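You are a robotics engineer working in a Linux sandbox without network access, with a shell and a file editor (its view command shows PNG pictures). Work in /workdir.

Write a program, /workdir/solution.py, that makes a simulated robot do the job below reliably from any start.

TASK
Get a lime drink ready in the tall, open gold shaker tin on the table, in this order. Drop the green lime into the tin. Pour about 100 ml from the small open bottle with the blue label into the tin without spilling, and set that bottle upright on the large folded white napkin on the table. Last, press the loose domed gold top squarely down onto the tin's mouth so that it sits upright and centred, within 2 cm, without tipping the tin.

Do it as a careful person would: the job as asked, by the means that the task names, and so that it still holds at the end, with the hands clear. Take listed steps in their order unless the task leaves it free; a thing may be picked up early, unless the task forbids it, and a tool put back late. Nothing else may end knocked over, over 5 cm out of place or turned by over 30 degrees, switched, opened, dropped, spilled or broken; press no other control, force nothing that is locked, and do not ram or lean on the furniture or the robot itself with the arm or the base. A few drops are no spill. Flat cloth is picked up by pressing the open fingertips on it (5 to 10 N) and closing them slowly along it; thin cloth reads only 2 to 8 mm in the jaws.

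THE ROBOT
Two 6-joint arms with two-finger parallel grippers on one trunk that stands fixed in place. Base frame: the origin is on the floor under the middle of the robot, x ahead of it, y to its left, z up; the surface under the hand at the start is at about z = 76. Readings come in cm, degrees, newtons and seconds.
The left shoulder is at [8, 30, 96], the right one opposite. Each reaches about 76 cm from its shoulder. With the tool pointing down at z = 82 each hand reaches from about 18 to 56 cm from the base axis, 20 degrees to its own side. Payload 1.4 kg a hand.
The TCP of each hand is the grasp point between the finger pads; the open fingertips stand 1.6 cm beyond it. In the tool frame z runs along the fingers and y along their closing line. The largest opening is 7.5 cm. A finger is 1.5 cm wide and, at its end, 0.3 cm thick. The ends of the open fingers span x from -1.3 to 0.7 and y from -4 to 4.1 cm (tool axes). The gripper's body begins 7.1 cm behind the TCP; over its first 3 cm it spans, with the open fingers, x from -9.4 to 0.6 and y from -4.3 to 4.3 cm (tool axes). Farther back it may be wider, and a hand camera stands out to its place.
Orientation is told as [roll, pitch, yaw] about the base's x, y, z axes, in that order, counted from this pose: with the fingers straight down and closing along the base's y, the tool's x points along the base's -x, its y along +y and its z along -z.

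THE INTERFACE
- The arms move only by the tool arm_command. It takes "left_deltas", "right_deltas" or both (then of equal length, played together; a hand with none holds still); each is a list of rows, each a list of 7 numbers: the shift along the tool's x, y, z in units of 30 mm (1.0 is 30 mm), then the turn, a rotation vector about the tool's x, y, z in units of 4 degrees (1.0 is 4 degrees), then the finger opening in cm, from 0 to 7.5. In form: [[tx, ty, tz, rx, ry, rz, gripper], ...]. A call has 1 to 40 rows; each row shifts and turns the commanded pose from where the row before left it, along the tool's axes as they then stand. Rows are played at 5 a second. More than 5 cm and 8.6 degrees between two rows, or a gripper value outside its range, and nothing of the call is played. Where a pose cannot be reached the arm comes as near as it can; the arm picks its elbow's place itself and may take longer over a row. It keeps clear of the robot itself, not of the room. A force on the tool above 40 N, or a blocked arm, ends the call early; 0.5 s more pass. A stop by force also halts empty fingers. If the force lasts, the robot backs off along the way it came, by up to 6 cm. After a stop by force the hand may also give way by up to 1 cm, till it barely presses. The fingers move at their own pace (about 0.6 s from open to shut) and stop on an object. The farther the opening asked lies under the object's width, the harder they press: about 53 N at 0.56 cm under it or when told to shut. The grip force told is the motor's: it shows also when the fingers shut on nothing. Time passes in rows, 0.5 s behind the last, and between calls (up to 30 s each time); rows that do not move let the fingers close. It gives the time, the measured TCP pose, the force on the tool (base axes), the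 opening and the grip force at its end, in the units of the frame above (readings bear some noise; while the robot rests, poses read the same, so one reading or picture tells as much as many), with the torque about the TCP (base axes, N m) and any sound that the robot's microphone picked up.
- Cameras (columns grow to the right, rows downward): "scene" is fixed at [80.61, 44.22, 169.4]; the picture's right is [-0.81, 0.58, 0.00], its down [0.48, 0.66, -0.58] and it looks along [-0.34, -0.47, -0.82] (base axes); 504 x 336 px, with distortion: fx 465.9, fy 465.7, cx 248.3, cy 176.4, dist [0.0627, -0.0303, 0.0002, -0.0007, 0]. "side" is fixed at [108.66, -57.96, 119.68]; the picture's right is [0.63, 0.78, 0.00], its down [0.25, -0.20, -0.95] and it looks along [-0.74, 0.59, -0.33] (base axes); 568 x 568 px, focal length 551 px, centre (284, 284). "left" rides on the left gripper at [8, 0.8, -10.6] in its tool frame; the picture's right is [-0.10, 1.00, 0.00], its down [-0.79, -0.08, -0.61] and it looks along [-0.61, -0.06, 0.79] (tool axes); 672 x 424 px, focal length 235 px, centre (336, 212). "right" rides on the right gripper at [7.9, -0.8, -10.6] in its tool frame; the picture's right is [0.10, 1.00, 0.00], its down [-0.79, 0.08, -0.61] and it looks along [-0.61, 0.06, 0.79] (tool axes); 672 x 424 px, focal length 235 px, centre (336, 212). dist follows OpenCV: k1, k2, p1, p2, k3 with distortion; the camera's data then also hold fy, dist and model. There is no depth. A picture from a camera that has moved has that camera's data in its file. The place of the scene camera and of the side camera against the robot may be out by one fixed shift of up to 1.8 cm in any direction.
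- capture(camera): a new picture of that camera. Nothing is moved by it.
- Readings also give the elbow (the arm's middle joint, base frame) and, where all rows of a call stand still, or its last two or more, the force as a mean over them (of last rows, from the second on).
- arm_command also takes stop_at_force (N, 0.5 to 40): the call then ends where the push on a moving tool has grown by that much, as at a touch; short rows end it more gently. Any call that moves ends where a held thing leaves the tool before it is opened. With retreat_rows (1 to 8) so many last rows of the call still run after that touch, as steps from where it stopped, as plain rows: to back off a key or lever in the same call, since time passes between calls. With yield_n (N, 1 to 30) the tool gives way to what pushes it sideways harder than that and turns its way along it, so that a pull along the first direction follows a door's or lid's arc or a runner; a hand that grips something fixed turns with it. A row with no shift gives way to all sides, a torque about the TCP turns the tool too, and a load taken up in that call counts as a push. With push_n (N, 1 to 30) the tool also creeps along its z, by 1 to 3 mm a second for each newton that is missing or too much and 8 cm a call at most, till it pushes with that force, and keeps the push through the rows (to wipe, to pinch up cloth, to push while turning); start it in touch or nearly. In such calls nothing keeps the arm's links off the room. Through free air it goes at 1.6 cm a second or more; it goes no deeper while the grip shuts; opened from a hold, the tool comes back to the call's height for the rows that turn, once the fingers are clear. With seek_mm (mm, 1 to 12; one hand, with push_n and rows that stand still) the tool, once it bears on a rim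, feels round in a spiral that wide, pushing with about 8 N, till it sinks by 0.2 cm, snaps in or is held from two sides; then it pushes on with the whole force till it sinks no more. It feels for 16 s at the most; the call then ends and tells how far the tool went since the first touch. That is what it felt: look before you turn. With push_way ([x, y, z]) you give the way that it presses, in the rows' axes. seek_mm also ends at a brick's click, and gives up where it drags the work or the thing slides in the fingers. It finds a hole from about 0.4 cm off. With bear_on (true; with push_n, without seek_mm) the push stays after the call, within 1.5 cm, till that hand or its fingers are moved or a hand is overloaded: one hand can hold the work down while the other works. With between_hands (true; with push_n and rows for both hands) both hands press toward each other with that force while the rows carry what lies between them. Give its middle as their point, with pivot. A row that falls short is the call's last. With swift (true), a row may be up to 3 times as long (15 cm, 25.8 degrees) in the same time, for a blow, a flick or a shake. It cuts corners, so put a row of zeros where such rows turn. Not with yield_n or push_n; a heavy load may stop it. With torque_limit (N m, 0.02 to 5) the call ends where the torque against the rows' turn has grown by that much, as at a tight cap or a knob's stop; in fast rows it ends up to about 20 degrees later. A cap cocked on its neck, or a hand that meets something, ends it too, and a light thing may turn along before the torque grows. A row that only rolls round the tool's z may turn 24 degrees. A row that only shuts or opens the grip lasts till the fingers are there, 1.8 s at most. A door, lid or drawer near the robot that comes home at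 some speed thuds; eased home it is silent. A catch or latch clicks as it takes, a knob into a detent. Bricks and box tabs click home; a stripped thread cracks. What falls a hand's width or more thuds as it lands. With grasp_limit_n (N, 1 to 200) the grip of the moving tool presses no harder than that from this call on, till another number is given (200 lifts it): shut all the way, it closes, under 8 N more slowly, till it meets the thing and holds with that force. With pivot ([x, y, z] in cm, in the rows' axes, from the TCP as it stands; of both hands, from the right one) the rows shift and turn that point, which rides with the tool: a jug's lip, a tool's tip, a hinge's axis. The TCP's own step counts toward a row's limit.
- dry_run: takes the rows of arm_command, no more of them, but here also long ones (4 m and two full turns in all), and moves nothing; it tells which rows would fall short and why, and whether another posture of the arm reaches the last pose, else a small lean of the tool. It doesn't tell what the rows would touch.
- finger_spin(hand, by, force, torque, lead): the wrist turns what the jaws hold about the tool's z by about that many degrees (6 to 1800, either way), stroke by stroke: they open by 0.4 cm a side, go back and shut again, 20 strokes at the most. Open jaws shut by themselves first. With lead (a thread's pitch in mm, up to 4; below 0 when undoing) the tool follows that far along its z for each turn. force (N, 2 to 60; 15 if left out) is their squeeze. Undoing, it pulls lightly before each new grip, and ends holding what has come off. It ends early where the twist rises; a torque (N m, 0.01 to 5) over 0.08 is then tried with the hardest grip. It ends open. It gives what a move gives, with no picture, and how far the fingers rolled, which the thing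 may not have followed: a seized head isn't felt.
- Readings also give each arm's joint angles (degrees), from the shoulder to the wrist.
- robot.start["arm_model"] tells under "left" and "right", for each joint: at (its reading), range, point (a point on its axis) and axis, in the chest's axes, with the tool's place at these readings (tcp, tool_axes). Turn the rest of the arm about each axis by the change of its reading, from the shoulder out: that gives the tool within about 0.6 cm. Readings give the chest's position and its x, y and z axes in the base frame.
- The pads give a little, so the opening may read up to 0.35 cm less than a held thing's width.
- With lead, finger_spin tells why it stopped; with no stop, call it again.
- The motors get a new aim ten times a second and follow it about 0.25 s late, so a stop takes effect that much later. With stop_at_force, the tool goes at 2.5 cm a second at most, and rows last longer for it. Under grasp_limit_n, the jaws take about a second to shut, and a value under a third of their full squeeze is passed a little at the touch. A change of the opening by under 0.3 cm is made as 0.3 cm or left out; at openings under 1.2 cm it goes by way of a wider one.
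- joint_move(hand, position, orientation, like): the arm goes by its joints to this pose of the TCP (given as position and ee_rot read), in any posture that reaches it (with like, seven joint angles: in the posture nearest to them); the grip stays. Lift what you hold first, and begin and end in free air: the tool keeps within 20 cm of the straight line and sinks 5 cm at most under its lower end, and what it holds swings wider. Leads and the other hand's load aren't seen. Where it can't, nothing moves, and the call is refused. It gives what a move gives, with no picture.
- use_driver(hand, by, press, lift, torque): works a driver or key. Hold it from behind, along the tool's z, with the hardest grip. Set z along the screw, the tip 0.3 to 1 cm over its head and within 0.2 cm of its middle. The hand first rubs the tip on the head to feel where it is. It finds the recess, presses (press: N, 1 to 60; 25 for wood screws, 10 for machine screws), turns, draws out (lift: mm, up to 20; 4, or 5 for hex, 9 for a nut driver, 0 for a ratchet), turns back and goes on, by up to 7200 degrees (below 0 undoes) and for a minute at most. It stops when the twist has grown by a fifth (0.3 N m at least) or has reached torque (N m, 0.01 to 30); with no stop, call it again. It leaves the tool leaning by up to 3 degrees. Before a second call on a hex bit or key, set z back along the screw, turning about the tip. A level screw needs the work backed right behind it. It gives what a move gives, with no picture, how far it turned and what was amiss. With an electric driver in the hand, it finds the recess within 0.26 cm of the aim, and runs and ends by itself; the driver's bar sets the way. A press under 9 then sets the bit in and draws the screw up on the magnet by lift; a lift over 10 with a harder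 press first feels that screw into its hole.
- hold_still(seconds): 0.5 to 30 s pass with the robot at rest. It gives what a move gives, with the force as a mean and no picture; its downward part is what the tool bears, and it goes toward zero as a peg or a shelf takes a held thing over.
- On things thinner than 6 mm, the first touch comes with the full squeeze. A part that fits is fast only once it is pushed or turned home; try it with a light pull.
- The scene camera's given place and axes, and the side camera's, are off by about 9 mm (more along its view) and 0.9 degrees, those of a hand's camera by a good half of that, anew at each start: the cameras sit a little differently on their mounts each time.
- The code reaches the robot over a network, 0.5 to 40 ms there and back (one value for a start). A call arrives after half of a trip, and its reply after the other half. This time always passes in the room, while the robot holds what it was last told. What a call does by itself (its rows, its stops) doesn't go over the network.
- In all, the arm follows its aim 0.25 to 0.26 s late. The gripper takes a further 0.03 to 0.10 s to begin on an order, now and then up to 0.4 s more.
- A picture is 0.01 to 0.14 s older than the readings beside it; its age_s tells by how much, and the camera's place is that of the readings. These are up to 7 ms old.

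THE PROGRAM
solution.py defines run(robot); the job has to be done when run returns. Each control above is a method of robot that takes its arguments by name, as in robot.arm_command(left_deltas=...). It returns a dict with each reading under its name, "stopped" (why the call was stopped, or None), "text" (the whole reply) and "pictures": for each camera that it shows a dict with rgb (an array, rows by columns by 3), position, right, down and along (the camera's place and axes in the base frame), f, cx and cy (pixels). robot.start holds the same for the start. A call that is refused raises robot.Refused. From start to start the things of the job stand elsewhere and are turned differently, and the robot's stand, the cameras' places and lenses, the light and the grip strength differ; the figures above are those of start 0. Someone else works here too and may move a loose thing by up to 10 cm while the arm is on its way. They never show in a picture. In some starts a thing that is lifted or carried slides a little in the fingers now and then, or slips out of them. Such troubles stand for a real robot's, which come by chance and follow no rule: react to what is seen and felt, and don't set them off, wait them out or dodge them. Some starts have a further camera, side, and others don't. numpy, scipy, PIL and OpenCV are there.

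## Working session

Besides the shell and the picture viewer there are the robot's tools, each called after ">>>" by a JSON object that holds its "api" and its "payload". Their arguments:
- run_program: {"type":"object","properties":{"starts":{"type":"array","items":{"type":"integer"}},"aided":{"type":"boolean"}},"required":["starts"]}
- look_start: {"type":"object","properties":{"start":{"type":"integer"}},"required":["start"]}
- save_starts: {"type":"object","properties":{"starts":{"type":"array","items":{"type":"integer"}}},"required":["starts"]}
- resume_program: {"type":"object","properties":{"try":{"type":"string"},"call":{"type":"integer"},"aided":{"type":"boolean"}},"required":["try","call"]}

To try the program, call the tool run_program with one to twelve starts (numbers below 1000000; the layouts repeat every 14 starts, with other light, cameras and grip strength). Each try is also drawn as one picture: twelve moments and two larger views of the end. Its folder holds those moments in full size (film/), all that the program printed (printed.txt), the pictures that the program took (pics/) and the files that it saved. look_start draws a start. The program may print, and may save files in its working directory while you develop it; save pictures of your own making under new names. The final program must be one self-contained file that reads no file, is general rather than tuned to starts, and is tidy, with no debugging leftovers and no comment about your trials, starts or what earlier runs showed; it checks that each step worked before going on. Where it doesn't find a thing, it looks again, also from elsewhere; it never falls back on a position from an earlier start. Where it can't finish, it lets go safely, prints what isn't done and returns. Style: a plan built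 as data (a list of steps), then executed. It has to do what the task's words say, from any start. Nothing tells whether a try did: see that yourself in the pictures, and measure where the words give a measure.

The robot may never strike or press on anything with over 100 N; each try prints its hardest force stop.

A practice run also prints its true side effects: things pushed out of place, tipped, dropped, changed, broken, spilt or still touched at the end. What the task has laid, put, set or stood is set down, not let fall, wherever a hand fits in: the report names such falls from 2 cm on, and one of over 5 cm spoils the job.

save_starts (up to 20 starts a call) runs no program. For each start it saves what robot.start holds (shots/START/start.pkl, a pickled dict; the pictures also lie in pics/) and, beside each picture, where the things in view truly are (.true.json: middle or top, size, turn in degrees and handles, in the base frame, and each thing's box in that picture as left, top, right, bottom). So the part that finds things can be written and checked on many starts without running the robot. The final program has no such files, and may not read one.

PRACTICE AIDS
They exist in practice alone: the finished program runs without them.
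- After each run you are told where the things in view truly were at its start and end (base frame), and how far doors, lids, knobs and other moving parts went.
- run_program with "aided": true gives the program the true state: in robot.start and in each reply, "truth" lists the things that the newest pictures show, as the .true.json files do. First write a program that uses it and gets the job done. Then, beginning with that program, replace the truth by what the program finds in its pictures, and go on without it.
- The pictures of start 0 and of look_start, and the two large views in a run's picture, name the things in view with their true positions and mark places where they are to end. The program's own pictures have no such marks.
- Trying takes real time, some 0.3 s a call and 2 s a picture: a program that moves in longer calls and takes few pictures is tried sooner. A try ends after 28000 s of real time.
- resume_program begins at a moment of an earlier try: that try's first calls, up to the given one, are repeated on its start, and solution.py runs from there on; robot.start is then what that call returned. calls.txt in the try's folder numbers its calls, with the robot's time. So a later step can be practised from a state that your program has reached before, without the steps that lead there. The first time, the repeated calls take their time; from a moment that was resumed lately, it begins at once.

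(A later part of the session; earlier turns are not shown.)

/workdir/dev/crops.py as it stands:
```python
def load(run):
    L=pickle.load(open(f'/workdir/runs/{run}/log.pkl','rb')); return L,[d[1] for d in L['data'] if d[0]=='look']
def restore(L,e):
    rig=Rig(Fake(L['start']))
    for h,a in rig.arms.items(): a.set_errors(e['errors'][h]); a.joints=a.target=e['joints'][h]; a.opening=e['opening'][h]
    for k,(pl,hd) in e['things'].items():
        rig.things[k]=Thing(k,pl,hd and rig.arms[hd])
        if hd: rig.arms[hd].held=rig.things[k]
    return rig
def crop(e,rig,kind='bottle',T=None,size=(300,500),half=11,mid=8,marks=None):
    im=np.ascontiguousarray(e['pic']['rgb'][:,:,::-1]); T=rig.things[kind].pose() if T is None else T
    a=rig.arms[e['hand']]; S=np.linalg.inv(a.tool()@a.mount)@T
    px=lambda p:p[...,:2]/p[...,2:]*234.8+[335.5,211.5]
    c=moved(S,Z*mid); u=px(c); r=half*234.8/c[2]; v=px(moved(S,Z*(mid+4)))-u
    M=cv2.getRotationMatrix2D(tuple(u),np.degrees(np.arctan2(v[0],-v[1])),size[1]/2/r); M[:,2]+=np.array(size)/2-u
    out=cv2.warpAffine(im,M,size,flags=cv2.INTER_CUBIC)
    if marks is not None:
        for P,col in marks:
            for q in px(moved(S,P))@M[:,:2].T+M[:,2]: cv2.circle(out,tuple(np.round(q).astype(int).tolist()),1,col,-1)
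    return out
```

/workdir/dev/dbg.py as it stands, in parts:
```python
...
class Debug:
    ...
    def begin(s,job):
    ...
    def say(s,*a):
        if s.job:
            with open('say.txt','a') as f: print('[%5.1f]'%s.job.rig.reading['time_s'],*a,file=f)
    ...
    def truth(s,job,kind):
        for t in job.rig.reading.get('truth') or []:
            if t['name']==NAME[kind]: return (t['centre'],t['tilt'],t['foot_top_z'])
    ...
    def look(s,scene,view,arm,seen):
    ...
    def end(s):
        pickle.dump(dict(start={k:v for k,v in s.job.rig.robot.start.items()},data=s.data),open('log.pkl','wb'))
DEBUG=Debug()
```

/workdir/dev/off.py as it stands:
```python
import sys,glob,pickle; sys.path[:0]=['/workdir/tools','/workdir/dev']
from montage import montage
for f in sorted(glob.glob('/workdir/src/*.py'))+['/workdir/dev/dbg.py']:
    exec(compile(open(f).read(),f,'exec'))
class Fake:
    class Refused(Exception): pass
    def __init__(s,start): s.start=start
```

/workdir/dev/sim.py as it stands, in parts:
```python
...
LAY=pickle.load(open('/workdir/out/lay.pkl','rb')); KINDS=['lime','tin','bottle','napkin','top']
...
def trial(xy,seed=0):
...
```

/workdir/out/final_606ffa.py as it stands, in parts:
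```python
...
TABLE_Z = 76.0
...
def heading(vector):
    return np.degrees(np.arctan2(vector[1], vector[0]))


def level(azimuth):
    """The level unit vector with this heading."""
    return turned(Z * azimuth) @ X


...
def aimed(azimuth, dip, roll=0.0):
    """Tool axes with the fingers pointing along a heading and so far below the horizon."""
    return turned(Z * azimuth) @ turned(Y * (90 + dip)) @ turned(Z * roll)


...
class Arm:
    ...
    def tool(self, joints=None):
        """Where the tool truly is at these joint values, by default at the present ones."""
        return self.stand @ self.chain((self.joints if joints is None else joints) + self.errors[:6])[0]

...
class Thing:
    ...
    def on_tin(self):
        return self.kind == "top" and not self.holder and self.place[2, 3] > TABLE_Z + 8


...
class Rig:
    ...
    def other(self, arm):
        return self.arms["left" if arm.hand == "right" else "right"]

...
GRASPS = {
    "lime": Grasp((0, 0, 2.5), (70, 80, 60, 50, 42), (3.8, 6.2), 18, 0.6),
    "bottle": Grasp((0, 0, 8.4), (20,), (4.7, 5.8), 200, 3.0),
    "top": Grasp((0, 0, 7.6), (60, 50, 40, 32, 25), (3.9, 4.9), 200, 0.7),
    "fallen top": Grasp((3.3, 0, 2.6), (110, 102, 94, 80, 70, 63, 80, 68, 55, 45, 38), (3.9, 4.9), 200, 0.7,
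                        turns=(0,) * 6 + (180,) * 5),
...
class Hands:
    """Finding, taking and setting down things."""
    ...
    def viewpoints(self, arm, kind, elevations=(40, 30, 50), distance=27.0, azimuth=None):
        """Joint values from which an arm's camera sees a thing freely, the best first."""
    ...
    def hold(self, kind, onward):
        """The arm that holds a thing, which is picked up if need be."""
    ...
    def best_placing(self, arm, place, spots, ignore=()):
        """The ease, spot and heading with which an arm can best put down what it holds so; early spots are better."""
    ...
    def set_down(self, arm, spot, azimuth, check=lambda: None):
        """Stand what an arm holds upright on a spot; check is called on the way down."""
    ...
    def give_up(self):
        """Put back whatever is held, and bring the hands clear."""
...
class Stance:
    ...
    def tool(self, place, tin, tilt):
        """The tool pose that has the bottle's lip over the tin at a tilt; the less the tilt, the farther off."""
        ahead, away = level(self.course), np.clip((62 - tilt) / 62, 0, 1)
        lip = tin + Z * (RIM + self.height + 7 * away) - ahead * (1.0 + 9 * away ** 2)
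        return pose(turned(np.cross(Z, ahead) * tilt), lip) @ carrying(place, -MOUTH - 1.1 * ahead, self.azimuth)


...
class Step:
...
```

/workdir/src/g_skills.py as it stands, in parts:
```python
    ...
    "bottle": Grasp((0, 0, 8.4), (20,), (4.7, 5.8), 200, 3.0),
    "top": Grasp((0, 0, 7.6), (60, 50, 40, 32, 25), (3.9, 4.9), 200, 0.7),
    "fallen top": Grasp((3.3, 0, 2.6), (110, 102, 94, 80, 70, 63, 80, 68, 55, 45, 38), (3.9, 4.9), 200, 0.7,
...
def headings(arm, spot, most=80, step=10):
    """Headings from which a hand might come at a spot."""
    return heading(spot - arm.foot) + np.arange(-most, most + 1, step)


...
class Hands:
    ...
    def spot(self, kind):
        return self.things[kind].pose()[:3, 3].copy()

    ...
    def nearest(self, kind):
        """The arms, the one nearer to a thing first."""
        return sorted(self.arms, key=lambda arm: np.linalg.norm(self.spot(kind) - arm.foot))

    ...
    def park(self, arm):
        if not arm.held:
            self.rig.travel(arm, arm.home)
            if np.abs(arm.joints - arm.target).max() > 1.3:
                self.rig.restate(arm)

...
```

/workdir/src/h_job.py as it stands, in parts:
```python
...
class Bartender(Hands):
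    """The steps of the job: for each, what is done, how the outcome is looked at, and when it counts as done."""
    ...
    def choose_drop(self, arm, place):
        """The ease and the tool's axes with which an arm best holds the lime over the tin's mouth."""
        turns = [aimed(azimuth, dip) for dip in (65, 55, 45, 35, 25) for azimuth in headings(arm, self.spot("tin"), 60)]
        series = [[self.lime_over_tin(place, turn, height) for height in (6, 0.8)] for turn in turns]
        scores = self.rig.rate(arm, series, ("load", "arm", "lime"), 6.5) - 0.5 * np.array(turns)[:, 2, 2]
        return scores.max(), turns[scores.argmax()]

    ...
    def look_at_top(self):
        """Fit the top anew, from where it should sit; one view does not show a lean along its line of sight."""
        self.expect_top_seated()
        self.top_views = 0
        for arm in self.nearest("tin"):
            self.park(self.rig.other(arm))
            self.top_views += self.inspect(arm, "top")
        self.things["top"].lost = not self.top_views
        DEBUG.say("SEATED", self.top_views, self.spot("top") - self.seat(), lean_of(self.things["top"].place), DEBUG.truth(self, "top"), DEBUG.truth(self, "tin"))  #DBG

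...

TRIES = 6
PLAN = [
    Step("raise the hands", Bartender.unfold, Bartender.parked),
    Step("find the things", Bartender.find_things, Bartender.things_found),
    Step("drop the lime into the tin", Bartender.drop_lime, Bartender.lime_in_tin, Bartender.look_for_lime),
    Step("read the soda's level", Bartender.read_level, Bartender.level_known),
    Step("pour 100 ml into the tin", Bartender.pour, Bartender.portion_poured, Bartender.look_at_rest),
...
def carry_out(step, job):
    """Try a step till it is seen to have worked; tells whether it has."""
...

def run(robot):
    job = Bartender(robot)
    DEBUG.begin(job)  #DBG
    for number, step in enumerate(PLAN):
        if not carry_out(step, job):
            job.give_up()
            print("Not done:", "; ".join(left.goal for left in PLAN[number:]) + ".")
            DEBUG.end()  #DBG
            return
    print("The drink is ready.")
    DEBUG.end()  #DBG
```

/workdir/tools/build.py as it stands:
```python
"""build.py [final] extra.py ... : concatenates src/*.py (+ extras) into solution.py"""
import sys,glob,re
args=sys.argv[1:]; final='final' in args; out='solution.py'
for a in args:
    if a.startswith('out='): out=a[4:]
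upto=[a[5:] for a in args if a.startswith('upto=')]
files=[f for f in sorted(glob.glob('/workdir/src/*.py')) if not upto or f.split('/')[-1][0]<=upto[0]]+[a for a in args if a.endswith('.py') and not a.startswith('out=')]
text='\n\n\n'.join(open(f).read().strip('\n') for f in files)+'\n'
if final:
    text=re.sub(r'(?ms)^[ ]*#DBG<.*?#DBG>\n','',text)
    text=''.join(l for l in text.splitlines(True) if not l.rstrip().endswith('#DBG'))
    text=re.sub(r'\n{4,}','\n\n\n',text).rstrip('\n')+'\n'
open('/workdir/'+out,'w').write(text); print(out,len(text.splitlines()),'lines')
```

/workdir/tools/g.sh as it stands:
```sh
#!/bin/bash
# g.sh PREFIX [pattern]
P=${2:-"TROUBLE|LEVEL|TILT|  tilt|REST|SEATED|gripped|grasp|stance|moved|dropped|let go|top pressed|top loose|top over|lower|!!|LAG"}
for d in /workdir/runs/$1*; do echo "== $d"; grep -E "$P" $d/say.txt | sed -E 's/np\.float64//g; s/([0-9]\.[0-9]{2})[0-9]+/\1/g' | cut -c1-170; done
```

```bash
cd /workdir && cat > dev/t43.py <<'E'
import sys; sys.argv=sys.argv[:1]
exec(open('/workdir/dev/sim.py').read().split("if __name__")[0])
orig=Hands.inspect
def inspect(self,arm,kind,**how):
    vs=self.viewpoints(arm,kind,**how); r=orig(self,arm,kind,**how)
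    if kind=='top' and self.things['top'].on_tin(): print('inspect',arm.hand,len(vs),r,(arm.tool()@arm.mount)[:3,3].round(),arm.target.round(),file=sys.stderr)
    return r
Hands.inspect=inspect
for lay,n in ((0,(71,10)),(5,(68,9))):
    xy=np.array(LAY[lay],float); xy[1]=n
    print(trial(xy,1)[:2])
E
OMP_NUM_THREADS=1 python3 dev/t43.py 2>&1 | cut -c1-600 | awk '!s[$0]++'
```

```text
inspect left 7 True [ 44.  18. 110.] [-18.  36.  40.  63.  -0.  -1.]
inspect right 0 False [ 20. -24. 117.] [20.  0. 80. 85.  0.  0.]
inspect left 7 True [ 39.  20. 113.] [-18.  23.  52.  64.  -0.  -1.]
inspect left 7 True [ 46.  23. 110.] [-13.  38.  36.  66. -10.  11.]
inspect left 13 True [ 46.  17. 107.] [-20.  41.  39.  59.  -0.  -1.]
inspect left 13 True [ 41.  18. 110.] [-20.  27.  54.  58.  -0.  -1.]
inspect left 13 True [ 43.  23. 110.] [-14.  28.  52.  60. -10.  11.]
inspect left 13 True [ 47.  20. 107.] [-16.  43.  36.  61.  -9.  10.]
inspect left 13 True [ 45.  13. 107.] [-23.  44.  33.  63.   8. -11.]
inspect left 13 True [ 40.  13. 110.] [-25.  29.  50.  61.  10. -13.]
(False, ['grasp lime left -13 70 [-0.53  0.12  0.84]', 'grasp bottle left -45 20 [-0.7   0.7   0.12]', 'stance Stance(azimuth=np.float64(-27.102728969052375), course=np.float64(62.89727103094762), height=6) -17.102728969052375', 'grasp top left 0 25 [-0.42  0.    0.91]', 'TROUBLE press the top onto the tin it did not work out', 'TROUBLE press the top onto the tin the top cannot be gripped where it stands', 'TROUBLE press the top onto the tin the top cannot be gripped where it stands', 'TROUBLE press the top onto the tin the top cannot be gripped where it stands', 'TROUBLE press the top onto th
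(False, ['grasp lime left -2 70 [-0.54  0.02  0.84]', 'grasp bottle right 6 20 [-0.99 -0.1   0.12]', 'stance Stance(azimuth=np.float64(42.17121712854458), course=np.float64(-47.82878287145542), height=6) 32.17121712854458', 'grasp top left 2 25 [-0.98 -0.03  0.21]', 'TROUBLE press the top onto the tin it did not work out', 'grasp top left -14 25 [-0.95  0.23  0.21]', 'TROUBLE press the top onto the tin it did not work out', 'grasp top left -14 25 [-0.95  0.23  0.21]', 'TROUBLE press the top onto the tin it did not work out', 'grasp top left -9 25 [-0.97  0.15  0.21]', 'TROUBLE press the top on
```

```bash
cd /workdir && python3 - <<'E'
import sys; sys.path.insert(0,'tools'); from ed import *
sub('g_skills.py','(60, 50, 40, 32, 25), (3.9','(60, 50, 40, 32, 25, 20), (3.9')
sub('h_job.py','''        turns = [aimed(azimuth, dip) for dip in (65, 55, 45, 35, 25) for azimuth in headings(arm, self.spot("tin"), 60)]''',
'''        turns = [aimed(azimuth, dip) for dip in range(65, 0, -10) for azimuth in headings(arm, self.spot("tin"), 60)]''')
sub('h_job.py','''        for arm in self.nearest("tin"):
            self.park(self.rig.other(arm))
            self.top_views += self.inspect(arm, "top")
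''','''        near, far = self.nearest("tin")
        for arm, side in ((near, 0), (far, 0), (near, 50)):
            if self.top_views < 2:
                self.park(self.rig.other(arm))
                azimuth = heading(self.spot("tin") - arm.foot) + side * arm.inward
                self.top_views += self.inspect(arm, "top", elevations=(40, 30, 50, 20), azimuth=azimuth)
''')
sub('h_job.py','TRIES = 6','TRIES = 8')
E
cat dev/off.py; time OMP_NUM_THREADS=1 python3 dev/far.py "[0,1,2,3,4]" "range(-60,61,30)" "d>63"
```

```text
import sys,glob,pickle; sys.path[:0]=['/workdir/tools','/workdir/dev']
from montage import montage
for f in sorted(glob.glob('/workdir/src/*.py'))+['/workdir/dev/dbg.py']:
    exec(compile(open(f).read(),f,'exec'))
class Fake:
    class Refused(Exception): pass
    def __init__(s,start): s.start=start
50 cases
(0, 'tin', -30, [71.0, -0.0], 71.5, False) 9 TROUBLE press the top onto the tin the tin is out of the left arm's reach | TROUBLE press the top onto the tin the tin is out of the right arm's reach | GAVE UP held=[None, None]
(0, 'tin', 0, [72.0, 4.0], 71.2, False) 9 TROUBLE press the top onto the tin the tin is out of the left arm's reach | TROUBLE press the top onto the tin the tin is out of the right arm's reach | GAVE UP held=[None, None]
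(12, 'tin', -30, [73.0, -5.0], 71.0, False) 9 TROUBLE press the top onto the tin the tin is out of the left arm's reach | TROUBLE press the top onto the tin the tin is out of the right arm's reach | GAVE UP held=[None, None]
(12, 'tin', 0, [74.0, -0.0], 74.1, False) 10 TROUBLE stand the bottle on the napkin the napkin is out of the left arm's reach | TROUBLE press the top onto the tin the tin is out of the left arm's reach | TROUBLE press the top onto the tin the tin is out of the right arm's reach | GAVE UP held=[None, None]
(12, 'tin', 30, [73.0, 5.0], 71.2, False) 10 TROUBLE stand the bottle on the napkin the napkin is out of the left arm's reach | TROUBLE press the top onto the tin the tin is out of the left arm's reach | TROUBLE press the top onto the tin the tin is out of the right arm's reach | GAVE UP held=[None, None]
50 tried 5 failed
real	2m45.394s
user	5m21.325s
sys	0m4.759s
```

```bash
cd /workdir && python3 - <<'E'
import sys; sys.path.insert(0,'tools'); from ed import *
s=open('src/h_job.py').read(); i=s.index('def run(robot):')
s=s[:i]+'''def run(robot):
    job, undone = Bartender(robot), list(PLAN)
    DEBUG.begin(job)  #DBG
    while undone and carry_out(undone[0], job):
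        undone.pop(0)
    if undone:
        job.give_up()
        if undone[-1].done(job):
            undone.pop()
    print(f"Not done: {'; '.join(step.goal for step in undone)}." if undone else "The drink is ready.")
    DEBUG.end()  #DBG
'''
open('src/h_job.py','w').write(s)
E
python3 tools/build.py dev/dbg.py
```

```text
solution.py 1898 lines
```

>>> {"api": "run_program", "payload": {"starts": [5005], "aided": true}}

```text
start 5005: the program ran to its end; ended at 336 s after 215 calls; force stops 0; side effects: none; picture: runs/048_start5005/film.png
truly, at the start (base frame, cm): lime middle [50.9, 13.1, 78.3], turned -98.0 degrees; cocktail shaker middle [44.9, 0.5, 83.1], turned -84.0 degrees; soda water bottle middle [51.2, -24.8, 84.1], turned 70.0 degrees; folded napkin middle [70.4, -10.9, 76.3], turned 62.0 degrees; shaker top middle [65.3, 8.6, 80.6], turned -88.0 degrees; dip dish middle [67.0, -36.0, 78.0], turned -90.0 degrees; record brush middle [69.0, 30.0, 77.1], turned -98.0 degrees; coaster middle [69.0, 44.0, 76.3], turned -80.0 degrees; tumbler middle [68.0, -51.0, 80.6], turned -90.0 degrees; coaster middle [69.0, 56.0, 76.3], turned -90.0 degrees; wine glass middle [81.0, -46.0, 86.2], turned -90.0 degrees; foil capsule middle [81.9, -17.9, 97.9], turned 90.0 degrees
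truly, at the end (base frame, cm): lime middle [44.9, 0.4, 79.6], turned -105.0 degrees; cocktail shaker middle [44.8, 0.5, 83.1], turned -84.0 degrees; soda water bottle middle [69.7, -11.2, 84.7], turned 82.0 degrees; folded napkin middle [70.4, -10.9, 76.3], turned 62.0 degrees; shaker top middle [44.8, 0.4, 93.8], turned -108.0 degrees
truly, parts that move: middle table drawer slides from 0 (shut) to 330 (open) mm: 0 at the start, 0 to 0 on the way, 0 at the end
About 103 of 171 ml have been poured.
The drink is ready.
```

```bash
cd /workdir && tools/g.sh 048 "TROUBLE|grasp|gripped|SEATED|top"
```

```text
== /workdir/runs/048_start5005
[  8.2]     found top [66.   6.8 76. ] 0.91
[  8.2] look 1 l tin[-1.1 -0.8  0. ] top[-0.6 -1.8  0.1] lim[-0.5 -1.1 -0. ] | tin 0.22/0.37 tin 0.11/0.17 top 0.25/0.25 top 0.28/0.28 nap 0.44/1.00 nap 0.24/0.43 nap 0.2
[  8.2] look 2 r tin[0.1 0.  0. ] top[ 0.3 -0.1  0.1] nap[ 0.1 -0.2 -0.1] | nap 0.40/0.40 nap 0.22/0.29 bot 0.60/0.65 bot 0.59/0.63
[ 15.4] look 3 l tin[-0.1  0.1 -0. ] top[0.1 0.1 0.1] lim[-0.1  0.1 -0. ] nap[ 0.   0.  -0.1] | 
[ 20.9] look 4 r tin[-0.1  0.1 -0. ] top[0.1 0.  0.1] nap[ 0.  -0.1 -0.1] bot[-0.2 -0.2  0. ] | bot 0.28/0.39
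[ 26.4] look 5 l tin[-0.1  0.  -0. ] top[0.  0.1 0.1] lim[-0.2 -0.  -0. ] nap[ 0.1  0.  -0.1] | 
[ 31.9] look 6 r tin[-0.2  0.  -0. ] top[-0.   0.1  0.1] lim[-0.2 -0.  -0. ] nap[ 0.   0.  -0.1] bot[-0.1 -0.1 -0. ] | 
[ 37.8] look 7 l tin[-0.1  0.  -0. ] top[0.  0.1 0.1] lim[-0.2 -0.  -0. ] nap[ 0.1  0.  -0.1] | 
[ 37.8] grasp lime left -46 70 [-0.38  0.39  0.84]
[ 41.4] look 8 l tin[-0.1  0.  -0. ] top[-0.   0.1  0.1] lim[-0.2 -0.  -0. ] nap[ 0.1  0.  -0.1] | top 0.40/0.72
[ 41.4] look 9 r tin[-0.1  0.  -0. ] top[-0.   0.   0.1] nap[ 0.  -0.  -0.1] bot[-0.1 -0.2 -0. ] | bot 0.56/0.60 bot 0.56/0.60 bot 0.56/0.60 bot 0.56/0.60
[ 44.7] look 10 l tin[-0.1  0.  -0. ] top[-0.   0.   0.1] lim[-0.2 -0.   0. ] nap[ 0.  -0.  -0.1] | top 0.34/0.69 top 0.34/0.69 top 0.34/0.69 top 0.08/0.25 lim 0.65/0.65 
[ 44.7] look 11 r tin[-0.1  0.  -0. ] top[-0.   0.   0.1] nap[ 0.1 -0.  -0.1] bot[-0.1 -0.2  0. ] | bot 0.59/0.62 bot 0.61/0.64 bot 0.59/0.62 bot 0.59/0.63
[ 47.9] look 12 l tin[-0.1  0.  -0. ] lim[-0.2  0.1  0. ] nap[ 0.1 -0.  -0.1] | top 0.26/0.64 top 0.26/0.67 top 0.26/0.67 top 0.04/0.06 lim 0.71/0.71 lim 0.69/0.69
[ 47.9] look 13 r tin[-0.1 -0.  -0. ] top[0.  0.  0.1] nap[ 0.1 -0.1 -0.1] bot[-0.1 -0.2  0. ] | bot 0.53/0.56 bot 0.54/0.57 bot 0.54/0.57 bot 0.54/0.57
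[ 50.6] look 14 l tin[-0.1 -0.  -0. ] lim[-0.2  0.1 -0. ] nap[ 0.1 -0.1 -0.1] | top 0.21/0.58 top 0.21/0.65 top 0.02/0.04 lim 0.70/0.70 lim 0.63/0.63 lim 0.62/0.62
[ 50.6] look 15 r tin[-0.1 -0.  -0. ] top[ 0.  -0.   0.1] nap[ 0.1 -0.1 -0.1] bot[-0.1 -0.2  0. ] | bot 0.54/0.57 bot 0.55/0.58 bot 0.54/0.57 bot 0.55/0.58
[ 56.8] look 16 l tin[-0.1 -0.  -0. ] top[ 0.  -0.   0.1] lim[-0.2  0.2 -0. ] nap[ 0.1 -0.1 -0.1] | top 0.18/0.56 lim 0.68/0.68 lim 0.61/0.61 lim 0.62/0.62
[ 56.8] look 17 r tin[-0.1 -0.  -0. ] top[ 0.  -0.   0.1] nap[ 0.1 -0.1 -0.1] bot[-0.1 -0.2  0. ] | bot 0.56/0.59 bot 0.58/0.61 bot 0.58/0.59 bot 0.57/0.60
[ 61.3] gripped lime 5.15 off centre [-0.04  0.22 -0.17] square 0.11
[ 64.2] look 18 l tin[-0.1  0.   0. ] top[0.1 0.  0.1] lim[-0.3  0.1  0.1]/5:2 | lim 0.54/0.70 nap 0.26/1.00 nap 0.26/1.00 nap 0.26/1.00 nap 0.10/0.26
[ 67.9] look 19 r tin[-0.1  0.  -0. ] nap[ 0.1 -0.1 -0.1] | tin 0.60/0.73 top 0.25/0.72 top 0.27/0.78 top 0.23/0.67 top 0.17/0.60
[ 79.9] look 21 r tin[-0.1 -0.  -0. ] top[ 0.1 -0.   0.1] nap[ 0.1 -0.1 -0.1] bot[-0.1 -0.3  0. ] | bot 0.62/0.63 bot 0.62/0.62 bot 0.63/0.63 bot 0.63/0.63
[ 84.4] look 23 r tin[-0. -0. -0.] top[ 0.1 -0.1  0.1] nap[ 0.2 -0.2 -0.1] bot[-0.1 -0.3  0. ] | lim 0.10/0.29 lim 0.08/0.24 bot 0.60/0.60 bot 0.60/0.61 bot 0.60/0.60 bot
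[ 96.1] look 24 l tin[-0.1 -0.  -0. ] top[ 0.1 -0.1  0.1] nap[ 0.1 -0.1 -0.1] | 
[ 96.1] look 25 r tin[-0.1 -0.  -0. ] top[ 0.1 -0.1  0.1] nap[ 0.1 -0.1 -0.1] bot[-0.1 -0.3  0. ] | bot 0.68/0.68 bot 0.67/0.67 bot 0.67/0.67 bot 0.68/0.68
[101.4] look 26 r top[ 0.1 -0.   0.1] nap[ 0.2 -0.1 -0.1] bot[-0.  -0.2 -0. ] | 
[104.3] look 27 r tin[-0.  0. -0.] top[ 0.1 -0.   0.1] nap[ 0.2 -0.1 -0.1] bot[-0.1 -0.2 -0. ] | bot 0.74/0.74
[107.3] look 28 r tin[-0. -0. -0.] nap[ 0.2 -0.1 -0.1] bot[-0.1 -0.2  0. ] | top 0.25/0.58 top 0.27/0.62 top 0.27/0.62
[110.9] look 29 r tin[-0.  0. -0.] top[0.2 0.  0.1] nap[ 0.2 -0.1 -0.1] bot[-0.  -0.2  0. ] | bot 0.71/0.71 bot 0.70/0.70
[110.9] grasp bottle right 6 20 [-0.99 -0.11  0.12]
[117.5] look 30 r tin[ 0.  0. -0.] top[0.2 0.  0.1] nap[ 0.2 -0.1 -0.1] bot[-0.  -0.2 -0. ] | tin 0.51/0.68 tin 0.52/0.69 tin 0.53/0.71 tin 0.47/0.57 tin 0.20/0.34 nap 0.
[117.5] look 31 l tin[ 0.  0. -0.] top[0.2 0.  0.1] nap[ 0.2 -0.1 -0.1] | 
[121.0] look 32 r tin[ 0.  0. -0.] top[ 0.2 -0.   0.1] nap[ 0.2 -0.1 -0.1] bot[-0.1 -0.2 -0. ] | bot 0.74/0.74 bot 0.74/0.74
[121.0] look 33 l tin[ 0.  0. -0.] top[ 0.2 -0.   0.1] nap[ 0.2 -0.1 -0.1] | 
[124.0] look 34 r tin[ 0.  0. -0.] top[ 0.2 -0.   0.1] nap[ 0.2 -0.1 -0.1] bot[-0.2 -0.1 -0. ] | bot 0.68/0.68 bot 0.69/0.69 bot 0.70/0.70 bot 0.36/0.36 bot 0.71/0.71
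[124.0] look 35 l tin[ 0.  0. -0.] top[ 0.2 -0.   0.1] nap[ 0.2 -0.1 -0.1] | 
[127.4] look 36 r top[0.2 0.  0.1] nap[ 0.2 -0.1 -0.1] bot[-0.2 -0.  -0. ] | top 0.71/0.71 bot 0.74/0.74 bot 0.75/0.75
[127.4] look 37 l tin[ 0.  0. -0.] top[0.2 0.  0.1] nap[ 0.2 -0.1 -0.1] | 
[131.1] look 38 r top[0.2 0.  0.1] nap[ 0.2 -0.1 -0.1] bot[-0.2 -0.  -0. ] | top 0.69/0.69 top 0.73/0.73 top 0.47/0.47 top 0.33/0.33 nap 0.44/0.75 bot 0.71/0.71 bot 0.71/
[131.1] look 39 l tin[ 0.  0. -0.] top[0.2 0.  0.1] nap[ 0.2 -0.1 -0.1] | 
[134.0] gripped bottle 5.3 off centre [ 0.03  0.06 -0.08] square 0.0
[137.1] look 40 r top[0.2 0.  0.1] nap[ 0.2 -0.1 -0.1] | 
[140.1] look 41 l tin[ 0.  0. -0.] top[0.2 0.  0.1] | nap 0.26/0.87 nap 0.26/0.87 nap 0.11/0.32 nap 0.26/0.87 nap 0.31/0.62
[148.7] look 42 r tin[ 0.   0.1 -0. ] | top 0.17/0.29
[148.7] look 43 l tin[ 0.   0.1 -0. ] top[0.2 0.1 0.1] nap[ 0.2 -0.  -0.1] | 
[155.3] look 44 r tin[ 0.   0.1 -0. ] top[0.2 0.1 0.1] | tin 0.46/0.66 tin 0.47/0.67 tin 0.45/0.64 tin 0.18/0.46 tin 0.27/0.33 nap 0.06/0.13
[155.3] look 45 l tin[ 0.   0.1 -0. ] top[0.2 0.1 0.1] nap[ 0.3 -0.  -0.1] | 
[196.2] look 46 r tin[ 0.   0.1 -0. ] | top 0.17/0.30
[199.2] look 47 r tin[ 0.   0.1 -0. ] | top 0.15/0.29
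[203.0] look 48 r  | top 0.13/0.28
[203.0] look 49 l tin[ 0.   0.1 -0. ] top[0.2 0.1 0.1] nap[ 0.3 -0.  -0.1] | 
[207.4] look 50 r top[0.2 0.1 0.1] | nap 0.28/1.00 nap 0.28/1.00 nap 0.24/0.71 nap 0.12/0.27
[207.4] look 51 l tin[ 0.   0.1 -0. ] top[0.2 0.1 0.1] nap[ 0.3 -0.  -0.1] | 
[223.4] look 52 r top[0.1 0.1 0.1] nap[ 0.1 -0.1 -0.1] bot[ 0.2  0.  -0. ] | bot 0.74/0.74
[223.4] look 53 r top[0.1 0.  0.1] nap[ 0.1 -0.1 -0.1] bot[ 0.2  0.1 -0. ] | bot 0.75/0.75 bot 0.74/0.74
[231.9] look 54 l tin[-0.   0.1 -0. ] top[0.1 0.  0.1] nap[ 0.2 -0.1 -0.1] bot[ 0.1 -0.   0.1] | 
[231.9] grasp top left -20 32 [-0.89  0.32  0.33]
[235.9] look 55 l tin[-0.   0.1 -0. ] top[0.1 0.1 0.1] nap[ 0.2 -0.  -0.1] bot[0.1 0.  0.2] | 
[235.9] look 56 r tin[-0.   0.1 -0. ] top[0.1 0.1 0.1] nap[ 0.1 -0.  -0.1] | 
[239.1] look 57 l top[0.  0.2 0.1] nap[ 0.2 -0.  -0.1] bot[0.1 0.  0.2] | bot 0.67/0.67 bot 0.67/0.67 bot 0.48/0.48 bot 0.36/0.43
[239.1] look 58 r tin[-0.   0.1 -0. ] top[0.1 0.2 0.1] nap[ 0.2 -0.  -0.1] | 
[242.1] look 59 l top[0.  0.2 0.1] nap[ 0.2 -0.  -0.1] bot[0.1 0.  0.2] | bot 0.59/0.67 bot 0.57/0.64 bot 0.48/0.48 bot 0.35/0.43
[242.1] look 60 r tin[-0.   0.1 -0. ] top[0.  0.2 0.1] nap[ 0.2 -0.  -0.1] | 
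[245.1] look 61 l top[0.  0.3 0.1] nap[ 0.2 -0.  -0.1] bot[0.1 0.  0.1] | bot 0.59/0.63 bot 0.60/0.67 bot 0.32/0.45 bot 0.41/0.41
[245.1] look 62 r tin[-0.   0.1 -0. ] top[0.  0.3 0.1] nap[ 0.2 -0.  -0.1] | 
[250.1] look 63 l top[-0.   0.3  0.1] nap[ 0.2 -0.  -0.1] bot[0.1 0.  0.2] | bot 0.61/0.72 bot 0.61/0.72
[250.1] look 64 r tin[-0.   0.1 -0. ] top[0.  0.3 0.1] nap[ 0.2 -0.  -0.1] | 
[253.2] gripped top 4.49 off centre [0.21 0.03 0.04] square -0.1
[256.1] look 65 l nap[ 0.2 -0.  -0.1] bot[ 0.1 -0.   0.2] top[-0.   0.4  0.2]/2:3 | bot 0.75/0.75
[259.4] look 66 r tin[-0.1  0.1 -0. ] nap[ 0.2 -0.  -0.1] bot[0.1 0.  0.2] | tin 0.64/0.71 tin 0.66/0.73 top 0.15/0.50 top 0.21/0.69 bot 0.75/0.75 bot 0.75/0.75
[268.4] look 67 l top[-0.1  0.  -0.1]/1:1 | nap 0.28/0.88 nap 0.28/0.93
[268.4] look 68 r tin[-0.   0.1 -0. ] nap[ 0.2 -0.  -0.1] | top 0.17/0.60 top 0.17/0.64
[272.8] look 69 r tin[-0.1  0.1 -0. ] nap[ 0.2 -0.  -0.1] top[-0.1 -0.   0.1]/1:1 | top 0.60/0.72 top 0.56/0.66
[277.5] look 70 l top[0.  0.1 0.1]/8:8 | nap 0.19/0.58
[277.5] look 71 r tin[-0.1  0.1 -0. ] nap[ 0.2 -0.  -0.1] top[0.  0.1 0.1]/8:8 | top 0.37/0.62 top 0.37/0.62
[277.5] top over tin -1 [ 0.41 -0.28  4.33] 7.96 ([44.7, 0.6, 98.1], 8, [92.8, 103.5]) ([44.9, 0.5, 83.1], 0, [76.0, 90.2])
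[284.6] look 72 l top[-0.   0.1  0. ]/8:8 | nap 0.24/0.73
[284.6] look 73 r nap[ 0.2 -0.  -0.1] top[-0.   0.1  0.1]/8:8 | tin 0.16/0.44 top 0.38/0.71 top 0.38/0.71
[288.3] look 74 r tin[-0.1  0.1 -0. ] nap[ 0.2 -0.  -0.1] bot[ 0.1 -0.   0.2] | top 0.29/0.56 top 0.24/0.46 bot 0.71/0.71 bot 0.71/0.71
[291.1] top over tin -1 [ 0.44 -0.42  2.5 ] 8.10 ([44.8, 0.5, 96.3], 8, [91.0, 101.7]) ([44.9, 0.5, 83.1], 0, [76.0, 90.2])
[298.1] top over tin -1 [ 0.37 -0.34  0.82] 8.00 ([44.7, 0.5, 94.6], 8, [89.3, 100.0]) ([44.9, 0.5, 83.1], 0, [76.0, 90.2])
[301.0] top over tin -1 [-0.13 -0.02  0.98] 8.20 ([44.2, 0.9, 94.8], 8, [89.4, 100.1]) ([44.9, 0.5, 83.1], 0, [76.0, 90.2])
[311.9] look 75 l nap[ 0.2 -0.1 -0.1] top[-0.1  0.2 -0.1] | 
[311.9] top loose [-0.07  0.29 -0.24] 0.30 ([44.9, 0.5, 93.8], 0, [89.2, 98.4])
[316.2] top pressed [0.  0.  2.2] 7.28 [0.8, 0.6, 2.2]
[317.3] top pressed [0.  0.  4.4] 7.28 [-1.0, 1.7, 5.6]
[318.5] top pressed [0. 0. 0.] 7.28 [0.0, -0.3, 2.7]
[319.4] top pressed ([44.8, 0.3, 93.8], 0, [89.2, 98.4]) ([44.8, 0.5, 83.1], 0, [76.0, 90.2])
[328.0] look 77 l nap[ 0.2 -0.1 -0.1] top[0.  0.  0.1] | tin 0.35/0.71 tin 0.35/0.69 tin 0.34/0.67 tin 0.19/0.40
[333.6] look 78 r nap[ 0.2 -0.1 -0.1] bot[ 0.2 -0.1  0.2] top[0.  0.  0.1] | tin 0.38/0.73 tin 0.37/0.74 tin 0.37/0.74 tin 0.17/0.34
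[333.6] SEATED 2 [-0.06  0.03 -0.08] 0.45 ([44.8, 0.4, 93.8], 0, [89.2, 98.4]) ([44.8, 0.5, 83.1], 0, [76.0, 90.2])
```

View /workdir/runs/048_start5005/film.png

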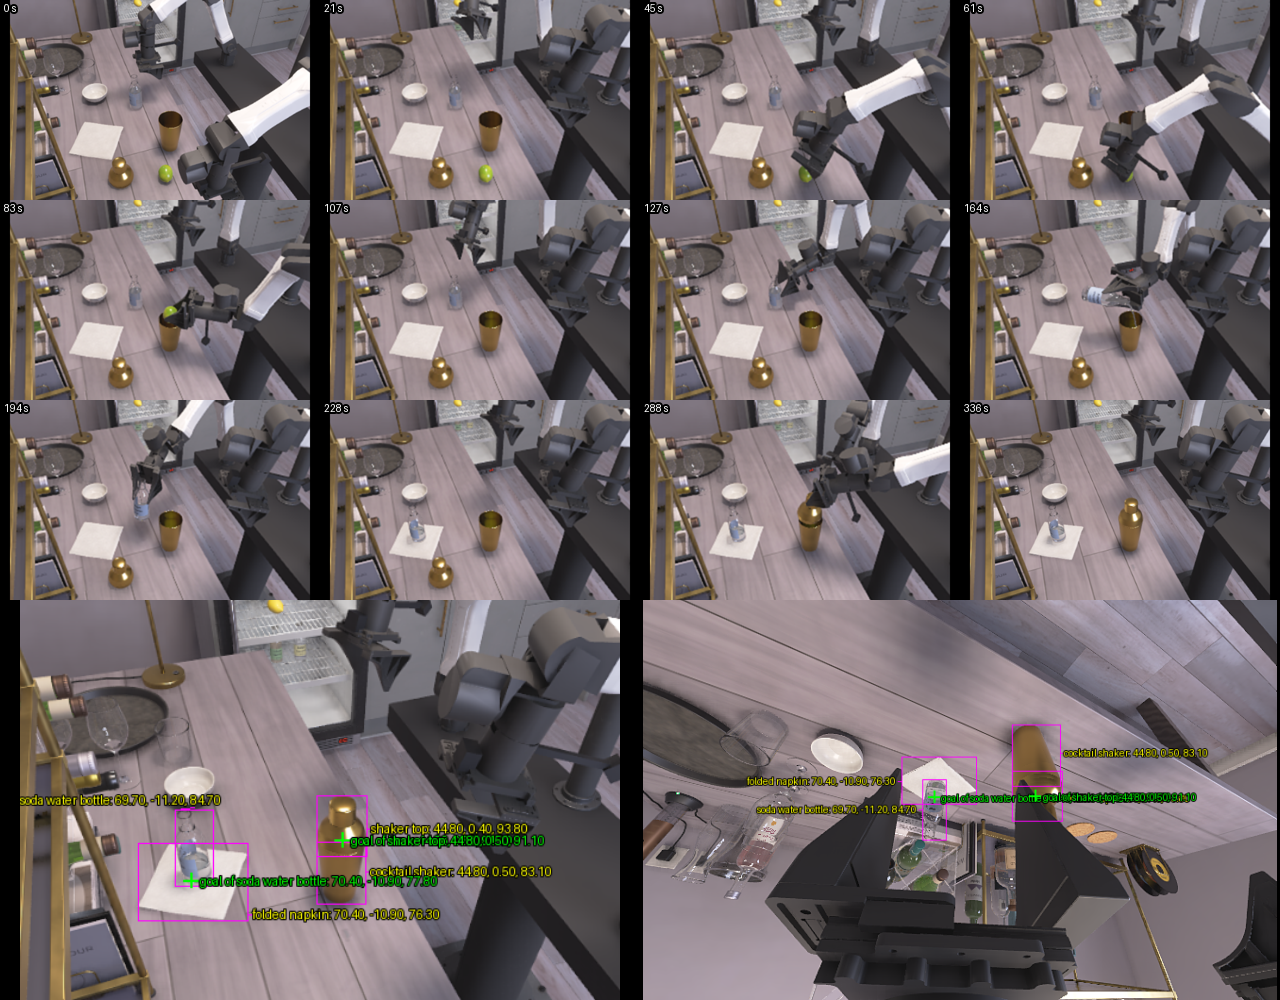

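>>> {"api": "run_program", "payload": {"starts": [5005]}}

```text
start 5005: the program ran to its end; ended at 360 s after 221 calls; force stops 0; side effects: none; picture: runs/049_start5005/film.png
truly, at the start (base frame, cm): lime middle [50.9, 13.1, 78.3], turned -98.0 degrees; cocktail shaker middle [44.9, 0.5, 83.1], turned -84.0 degrees; soda water bottle middle [51.2, -24.8, 84.1], turned 70.0 degrees; folded napkin middle [70.4, -10.9, 76.3], turned 62.0 degrees; shaker top middle [65.3, 8.6, 80.6], turned -88.0 degrees; dip dish middle [67.0, -36.0, 78.0], turned -90.0 degrees; record brush middle [69.0, 30.0, 77.1], turned -98.0 degrees; coaster middle [69.0, 44.0, 76.3], turned -80.0 degrees; tumbler middle [68.0, -51.0, 80.6], turned -90.0 degrees; coaster middle [69.0, 56.0, 76.3], turned -90.0 degrees; wine glass middle [81.0, -46.0, 86.2], turned -90.0 degrees; foil capsule middle [81.9, -17.9, 97.9], turned 90.0 degrees
truly, at the end (base frame, cm): lime middle [44.8, 0.3, 79.8], turned -112.0 degrees; cocktail shaker middle [44.8, 0.4, 83.1], turned -84.0 degrees; soda water bottle middle [69.9, -11.3, 84.7], turned 86.0 degrees; folded napkin middle [70.4, -10.9, 76.3], turned 62.0 degrees; shaker top middle [44.9, 0.4, 93.8], turned -106.0 degrees
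truly, parts that move: middle table drawer slides from 0 (shut) to 330 (open) mm: 0 at the start, 0 to 0 on the way, 0 at the end
Could not yet pour 100 ml into the tin: the tin cannot be seen.
About 104 of 171 ml have been poured.
The drink is ready.
```

```bash
cd /workdir && grep -n "TROUBLE" runs/049_start5005/say.txt; awk '/gripped bottle/{f=1} f{print; n++} n>26{exit}' runs/049_start5005/say.txt | cut -c1-220; cat dev/exp15.py; sed -n 1,80p dev/dbg.py
```

```text
56:[145.2] TROUBLE pour 100 ml into the tin the tin cannot be seen
[128.4] gripped bottle 5.3 off centre [-0.03  0.05 -0.02] square -0.04
[131.5] look 40 r top[65.4  8.6 80.7] nap[ 70.5 -11.   76.2] | top 0.62/0.72 top 0.64/0.74
[134.4] look 41 l tin[44.8  0.4 83.1] top[65.4  8.6 80.7] | nap 0.26/0.90 nap 0.26/0.90 nap 0.09/0.28 nap 0.26/0.90
[137.4] stance Stance(azimuth=np.float64(18.086602939440432), course=np.float64(-71.91339706055956), height=6) 38.08660293944043
[145.2] look 42 r top[65.4  8.6 80.7] | tin 0.23/0.74 tin 0.26/0.81 tin 0.26/0.72
[145.2] look 43 l top[65.4  8.6 80.7] | tin 0.13/0.30 nap 0.29/0.81 nap 0.18/0.34
[145.2] TROUBLE pour 100 ml into the tin the tin cannot be seen
[157.6] look 44 l tin[44.8  0.4 83.1] top[65.4  8.6 80.7] | nap 0.22/0.48 nap 0.18/0.64 nap 0.13/0.24
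[160.6] stance Stance(azimuth=np.float64(58.0801654592091), course=np.float64(148.0801654592091), height=6) 38.0801654592091
[167.0] look 45 r tin[44.9  0.5 83.1] | top 0.08/0.18
[167.0] look 46 l tin[44.9  0.5 83.1] top[65.4  8.6 80.7] nap[ 70.6 -11.   76.2] | 
[172.7] look 47 r tin[44.9  0.5 83.1] top[65.4  8.6 80.7] | tin 0.46/0.74 tin 0.44/0.71
[172.7] look 48 l tin[44.9  0.5 83.1] top[65.4  8.6 80.7] nap[ 70.6 -11.   76.2] | 
[186.7]   tilt 87.05 87.81
[190.5]   tilt 88.16 89.26
[194.2]   tilt 88.61 89.66
[197.8]   tilt 88.88 90.16
[201.3] TILT 90.0467750461026 90.16405551484277 101.11470973491006 None
[207.3] LAG right [ 0.53 -0.48  1.03 -2.59 -0.36 -0.88]
[209.9] look 49 r tin[44.9  0.5 83.1] | top 0.04/0.12
[212.9] look 50 r tin[44.9  0.5 83.1] | top 0.08/0.22
[212.9] REST 101.11470973491006 104.18385177283477 0.7751770720920864
[217.3] look 51 r  | top 0.08/0.19
[217.3] look 52 l tin[44.9  0.5 83.1] top[65.4  8.6 80.7] nap[ 70.6 -11.   76.2] | 
[221.7] look 53 r top[65.4  8.7 80.7] | nap 0.29/0.88 nap 0.29/0.88 nap 0.29/0.88 nap 0.13/0.28 nap 0.07/0.20
[221.7] look 54 l tin[44.9  0.5 83.1] top[65.4  8.7 80.7] nap[ 70.6 -10.9  76.2] | 
[224.3]    lower [-0.01 -0.07  0.03]
# leave the top cocked on the rim on purpose, then run the last step
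def _cock(self):
    rng=np.random.default_rng(int(self.rig.robot.start['pictures']['left']['rgb'].sum()))
    arm=self.hold('top',lambda arm,place:self.best_placing(arm,place,[self.seat()],('top',))[0])
    self.find_tin(arm); ease,_,az=self.best_placing(arm,arm.held.place,[self.seat()])
    off=level(rng.uniform(0,360))*rng.uniform(0.45,1.0); DEBUG.say('top over: off',off)
    self.rig.travel(arm,arm.solve(carrying(arm.held.place,self.seat()+Z*6,az))); self.confirm('tin',arm,self.spot('tin'))
    self.rig.glide(arm,carrying(arm.held.place,self.seat()+off+Z*2.5,az)); self.rig.settle(arm)
    self.rig.glide(arm,carrying(arm.held.place,self.seat()+off+Z*0.9,az),0.3)
    self.expect_top_seated(); self.withdraw(arm); self.park(arm); self.cocked=self.pressed=True
    self.look(arm); DEBUG.say('top over: truly',DEBUG.truth(self,'top'),DEBUG.truth(self,'tin'))
    self.look_at_top()
PLAN[:] = [PLAN[0], PLAN[1], Step('cock',_cock,lambda s:hasattr(s,'cocked')), PLAN[6], PLAN[7]]
PLAN.insert(2,Step('x',lambda s:0,lambda s:True))
_run=run
def run(robot):
    if int(robot.start['pictures']['left']['rgb'].sum())%2 and MIX: del PLAN[3]
    _run(robot)
MIX=False
NAME={'fallen top':'shaker top','tin':'cocktail shaker','top':'shaker top','lime':'lime','napkin':'folded napkin','bottle':'soda water bottle'}
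np.set_printoptions(precision=2, suppress=True, linewidth=250)
def true_things(truth):
    o={}
    for k,nm in NAME.items():
        for t in truth or []:
            if t['name']==nm: o[k]=Thing(k,pose(turned(Z*t['yaw']),[*t['centre'][:2],76.]))
    return o
def overlay(view,rgb,things):
    im=np.ascontiguousarray(rgb[:,:,::-1]).astype(np.uint8)
    for t in things:
        seen=np.linalg.inv(view.camera)@t.pose(); P,n=view.lines(t.kind,seen)
        for u in view.pixels(moved(seen,P)).clip(-999,999): cv2.circle(im,tuple(np.round(u).astype(int).tolist()),0,(0,0,255),-1)
    return im
class Debug:
    def __init__(s): s.data=[]; s.n=0; s.tag=''; s.job=None; s.last=None; s.quiet=False
    def begin(s,job):
        s.job=job; rig=job.rig; robot=rig.robot
        class Spy:
            start=robot.start; Refused=robot.Refused
            def __getattr__(_,name):
                def call(**kw):
                    r=getattr(robot,name)(**kw)
                    if name=='capture': s.last=r
                    extra=[l for l in r['text'].splitlines() if 'sound' in l or 'heard' in l or 'stopped' in l or 'microph' in l]
                    if extra: s.say('!!',extra)
                    return r
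                return call
        rig.robot=Spy()
    def say(s,*a):
        if s.job:
            with open('say.txt','a') as f: print('[%5.1f]'%s.job.rig.reading['time_s'],*a,file=f)
    def move(s,rig,arm,path):
        s.data.append(('move',arm.hand,np.array(path)[-6:],arm.joints,arm.inverse(arm.command),arm.load.copy(),arm.sag(arm.joints)))
        if np.abs(arm.joints-arm.target).max()>2.5: s.say('LAG',arm.hand,arm.joints-arm.target)
    def truth(s,job,kind):
        for t in job.rig.reading.get('truth') or []:
            if t['name']==NAME[kind]: return (t['centre'],t['tilt'],t['foot_top_z'])
    def record(s,scene,arm):
        rig=scene.rig
        s.data.append(('look',dict(n=s.n,hand=arm.hand,tag=s.tag,pic=dict(s.last['pictures'][arm.hand]),truth=s.last.get('truth'),joints={h:a.joints for h,a in rig.arms.items()},opening={h:a.opening for h,a in rig.arms.items()},errors={h:a.errors for h,a in rig.arms.items()},things={k:(t.place,t.holder and t.holder.hand) for k,t in scene.things.items()},spread=scene.spread.copy(),time=rig.reading['time_s'])))
    def look(s,scene,view,arm,seen):
        if not s.job: return
        s.n+=1; s.record(scene,arm); tr={t['name']:t for t in s.last.get('truth') or []}; txt=[]
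        for k,t in scene.things.items():
            if k in seen:
                T=t.pose(); c=moved(T,Z*SHAPES[k].height/2)
                txt.append(k[:3]+(str(np.round(c-tr[NAME[k]]['centre'],1)) if NAME[k] in tr else str(np.round(c,1)))+('/%.0f:%s'%(lean_of(T),tr[NAME[k]]['tilt'] if NAME[k] in tr else '') if t.holder else ''))
        s.say('look',s.n,arm.hand[0],' '.join(txt),'|',' '.join('%s %.2f/%.2f'%(x.kind[:3],x.support,x.match) for x in scene.tried if x and (x.kind not in seen or x.match<0.75)))
        cv2.imwrite('v%03d.jpg'%s.n,overlay(view,s.last['pictures'][arm.hand]['rgb'],scene.things.values()),[1,92])
    def look_only(s,job,arm):
        pic=job.rig.robot.capture(camera=arm.hand)['pictures'][arm.hand]; s.n+=1; s.record(job.scene,arm)
        cv2.imwrite('v%03d.jpg'%s.n,overlay(View(pic,arm,job.arms),pic['rgb'],job.things.values()),[1,92])
    def end(s):
        pickle.dump(dict(start={k:v for k,v in s.job.rig.robot.start.items()},data=s.data),open('log.pkl','wb'))
DEBUG=Debug()
```

```bash
cd /workdir && cat > dev/exp16.py <<'E'
# put the top at the edge of reach on purpose, then run the last step
import dataclasses
def _far(self):
    usual=GRASPS['top']; GRASPS['top']=dataclasses.replace(usual,dips=(20,))
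    foot=self.arms[0].foot*[1,1,0]+Z*TABLE_Z
    spots=[foot+level(-20)*d for d in (73.6,73.2,72.8,72.4,72)]
    arm=self.hold('top',lambda arm,place:self.best_placing(arm,place,spots,('top',))[0])
    ease,spot,az=self.best_placing(arm,arm.held.place,spots); DEBUG.say('FAR',ease,spot,az)
    self.set_down(arm,spot,az); self.park(arm); GRASPS['top']=usual
    self.look(arm); DEBUG.say('FAR truly',DEBUG.truth(self,'top')); self.things['top'].lost=True; self.far=True
PLAN[:] = [PLAN[0], PLAN[1], Step('far',_far,lambda s:hasattr(s,'far')), PLAN[6], PLAN[7]]
E
python3 tools/build.py dev/dbg.py dev/exp16.py
```

```text
solution.py 1911 lines
```

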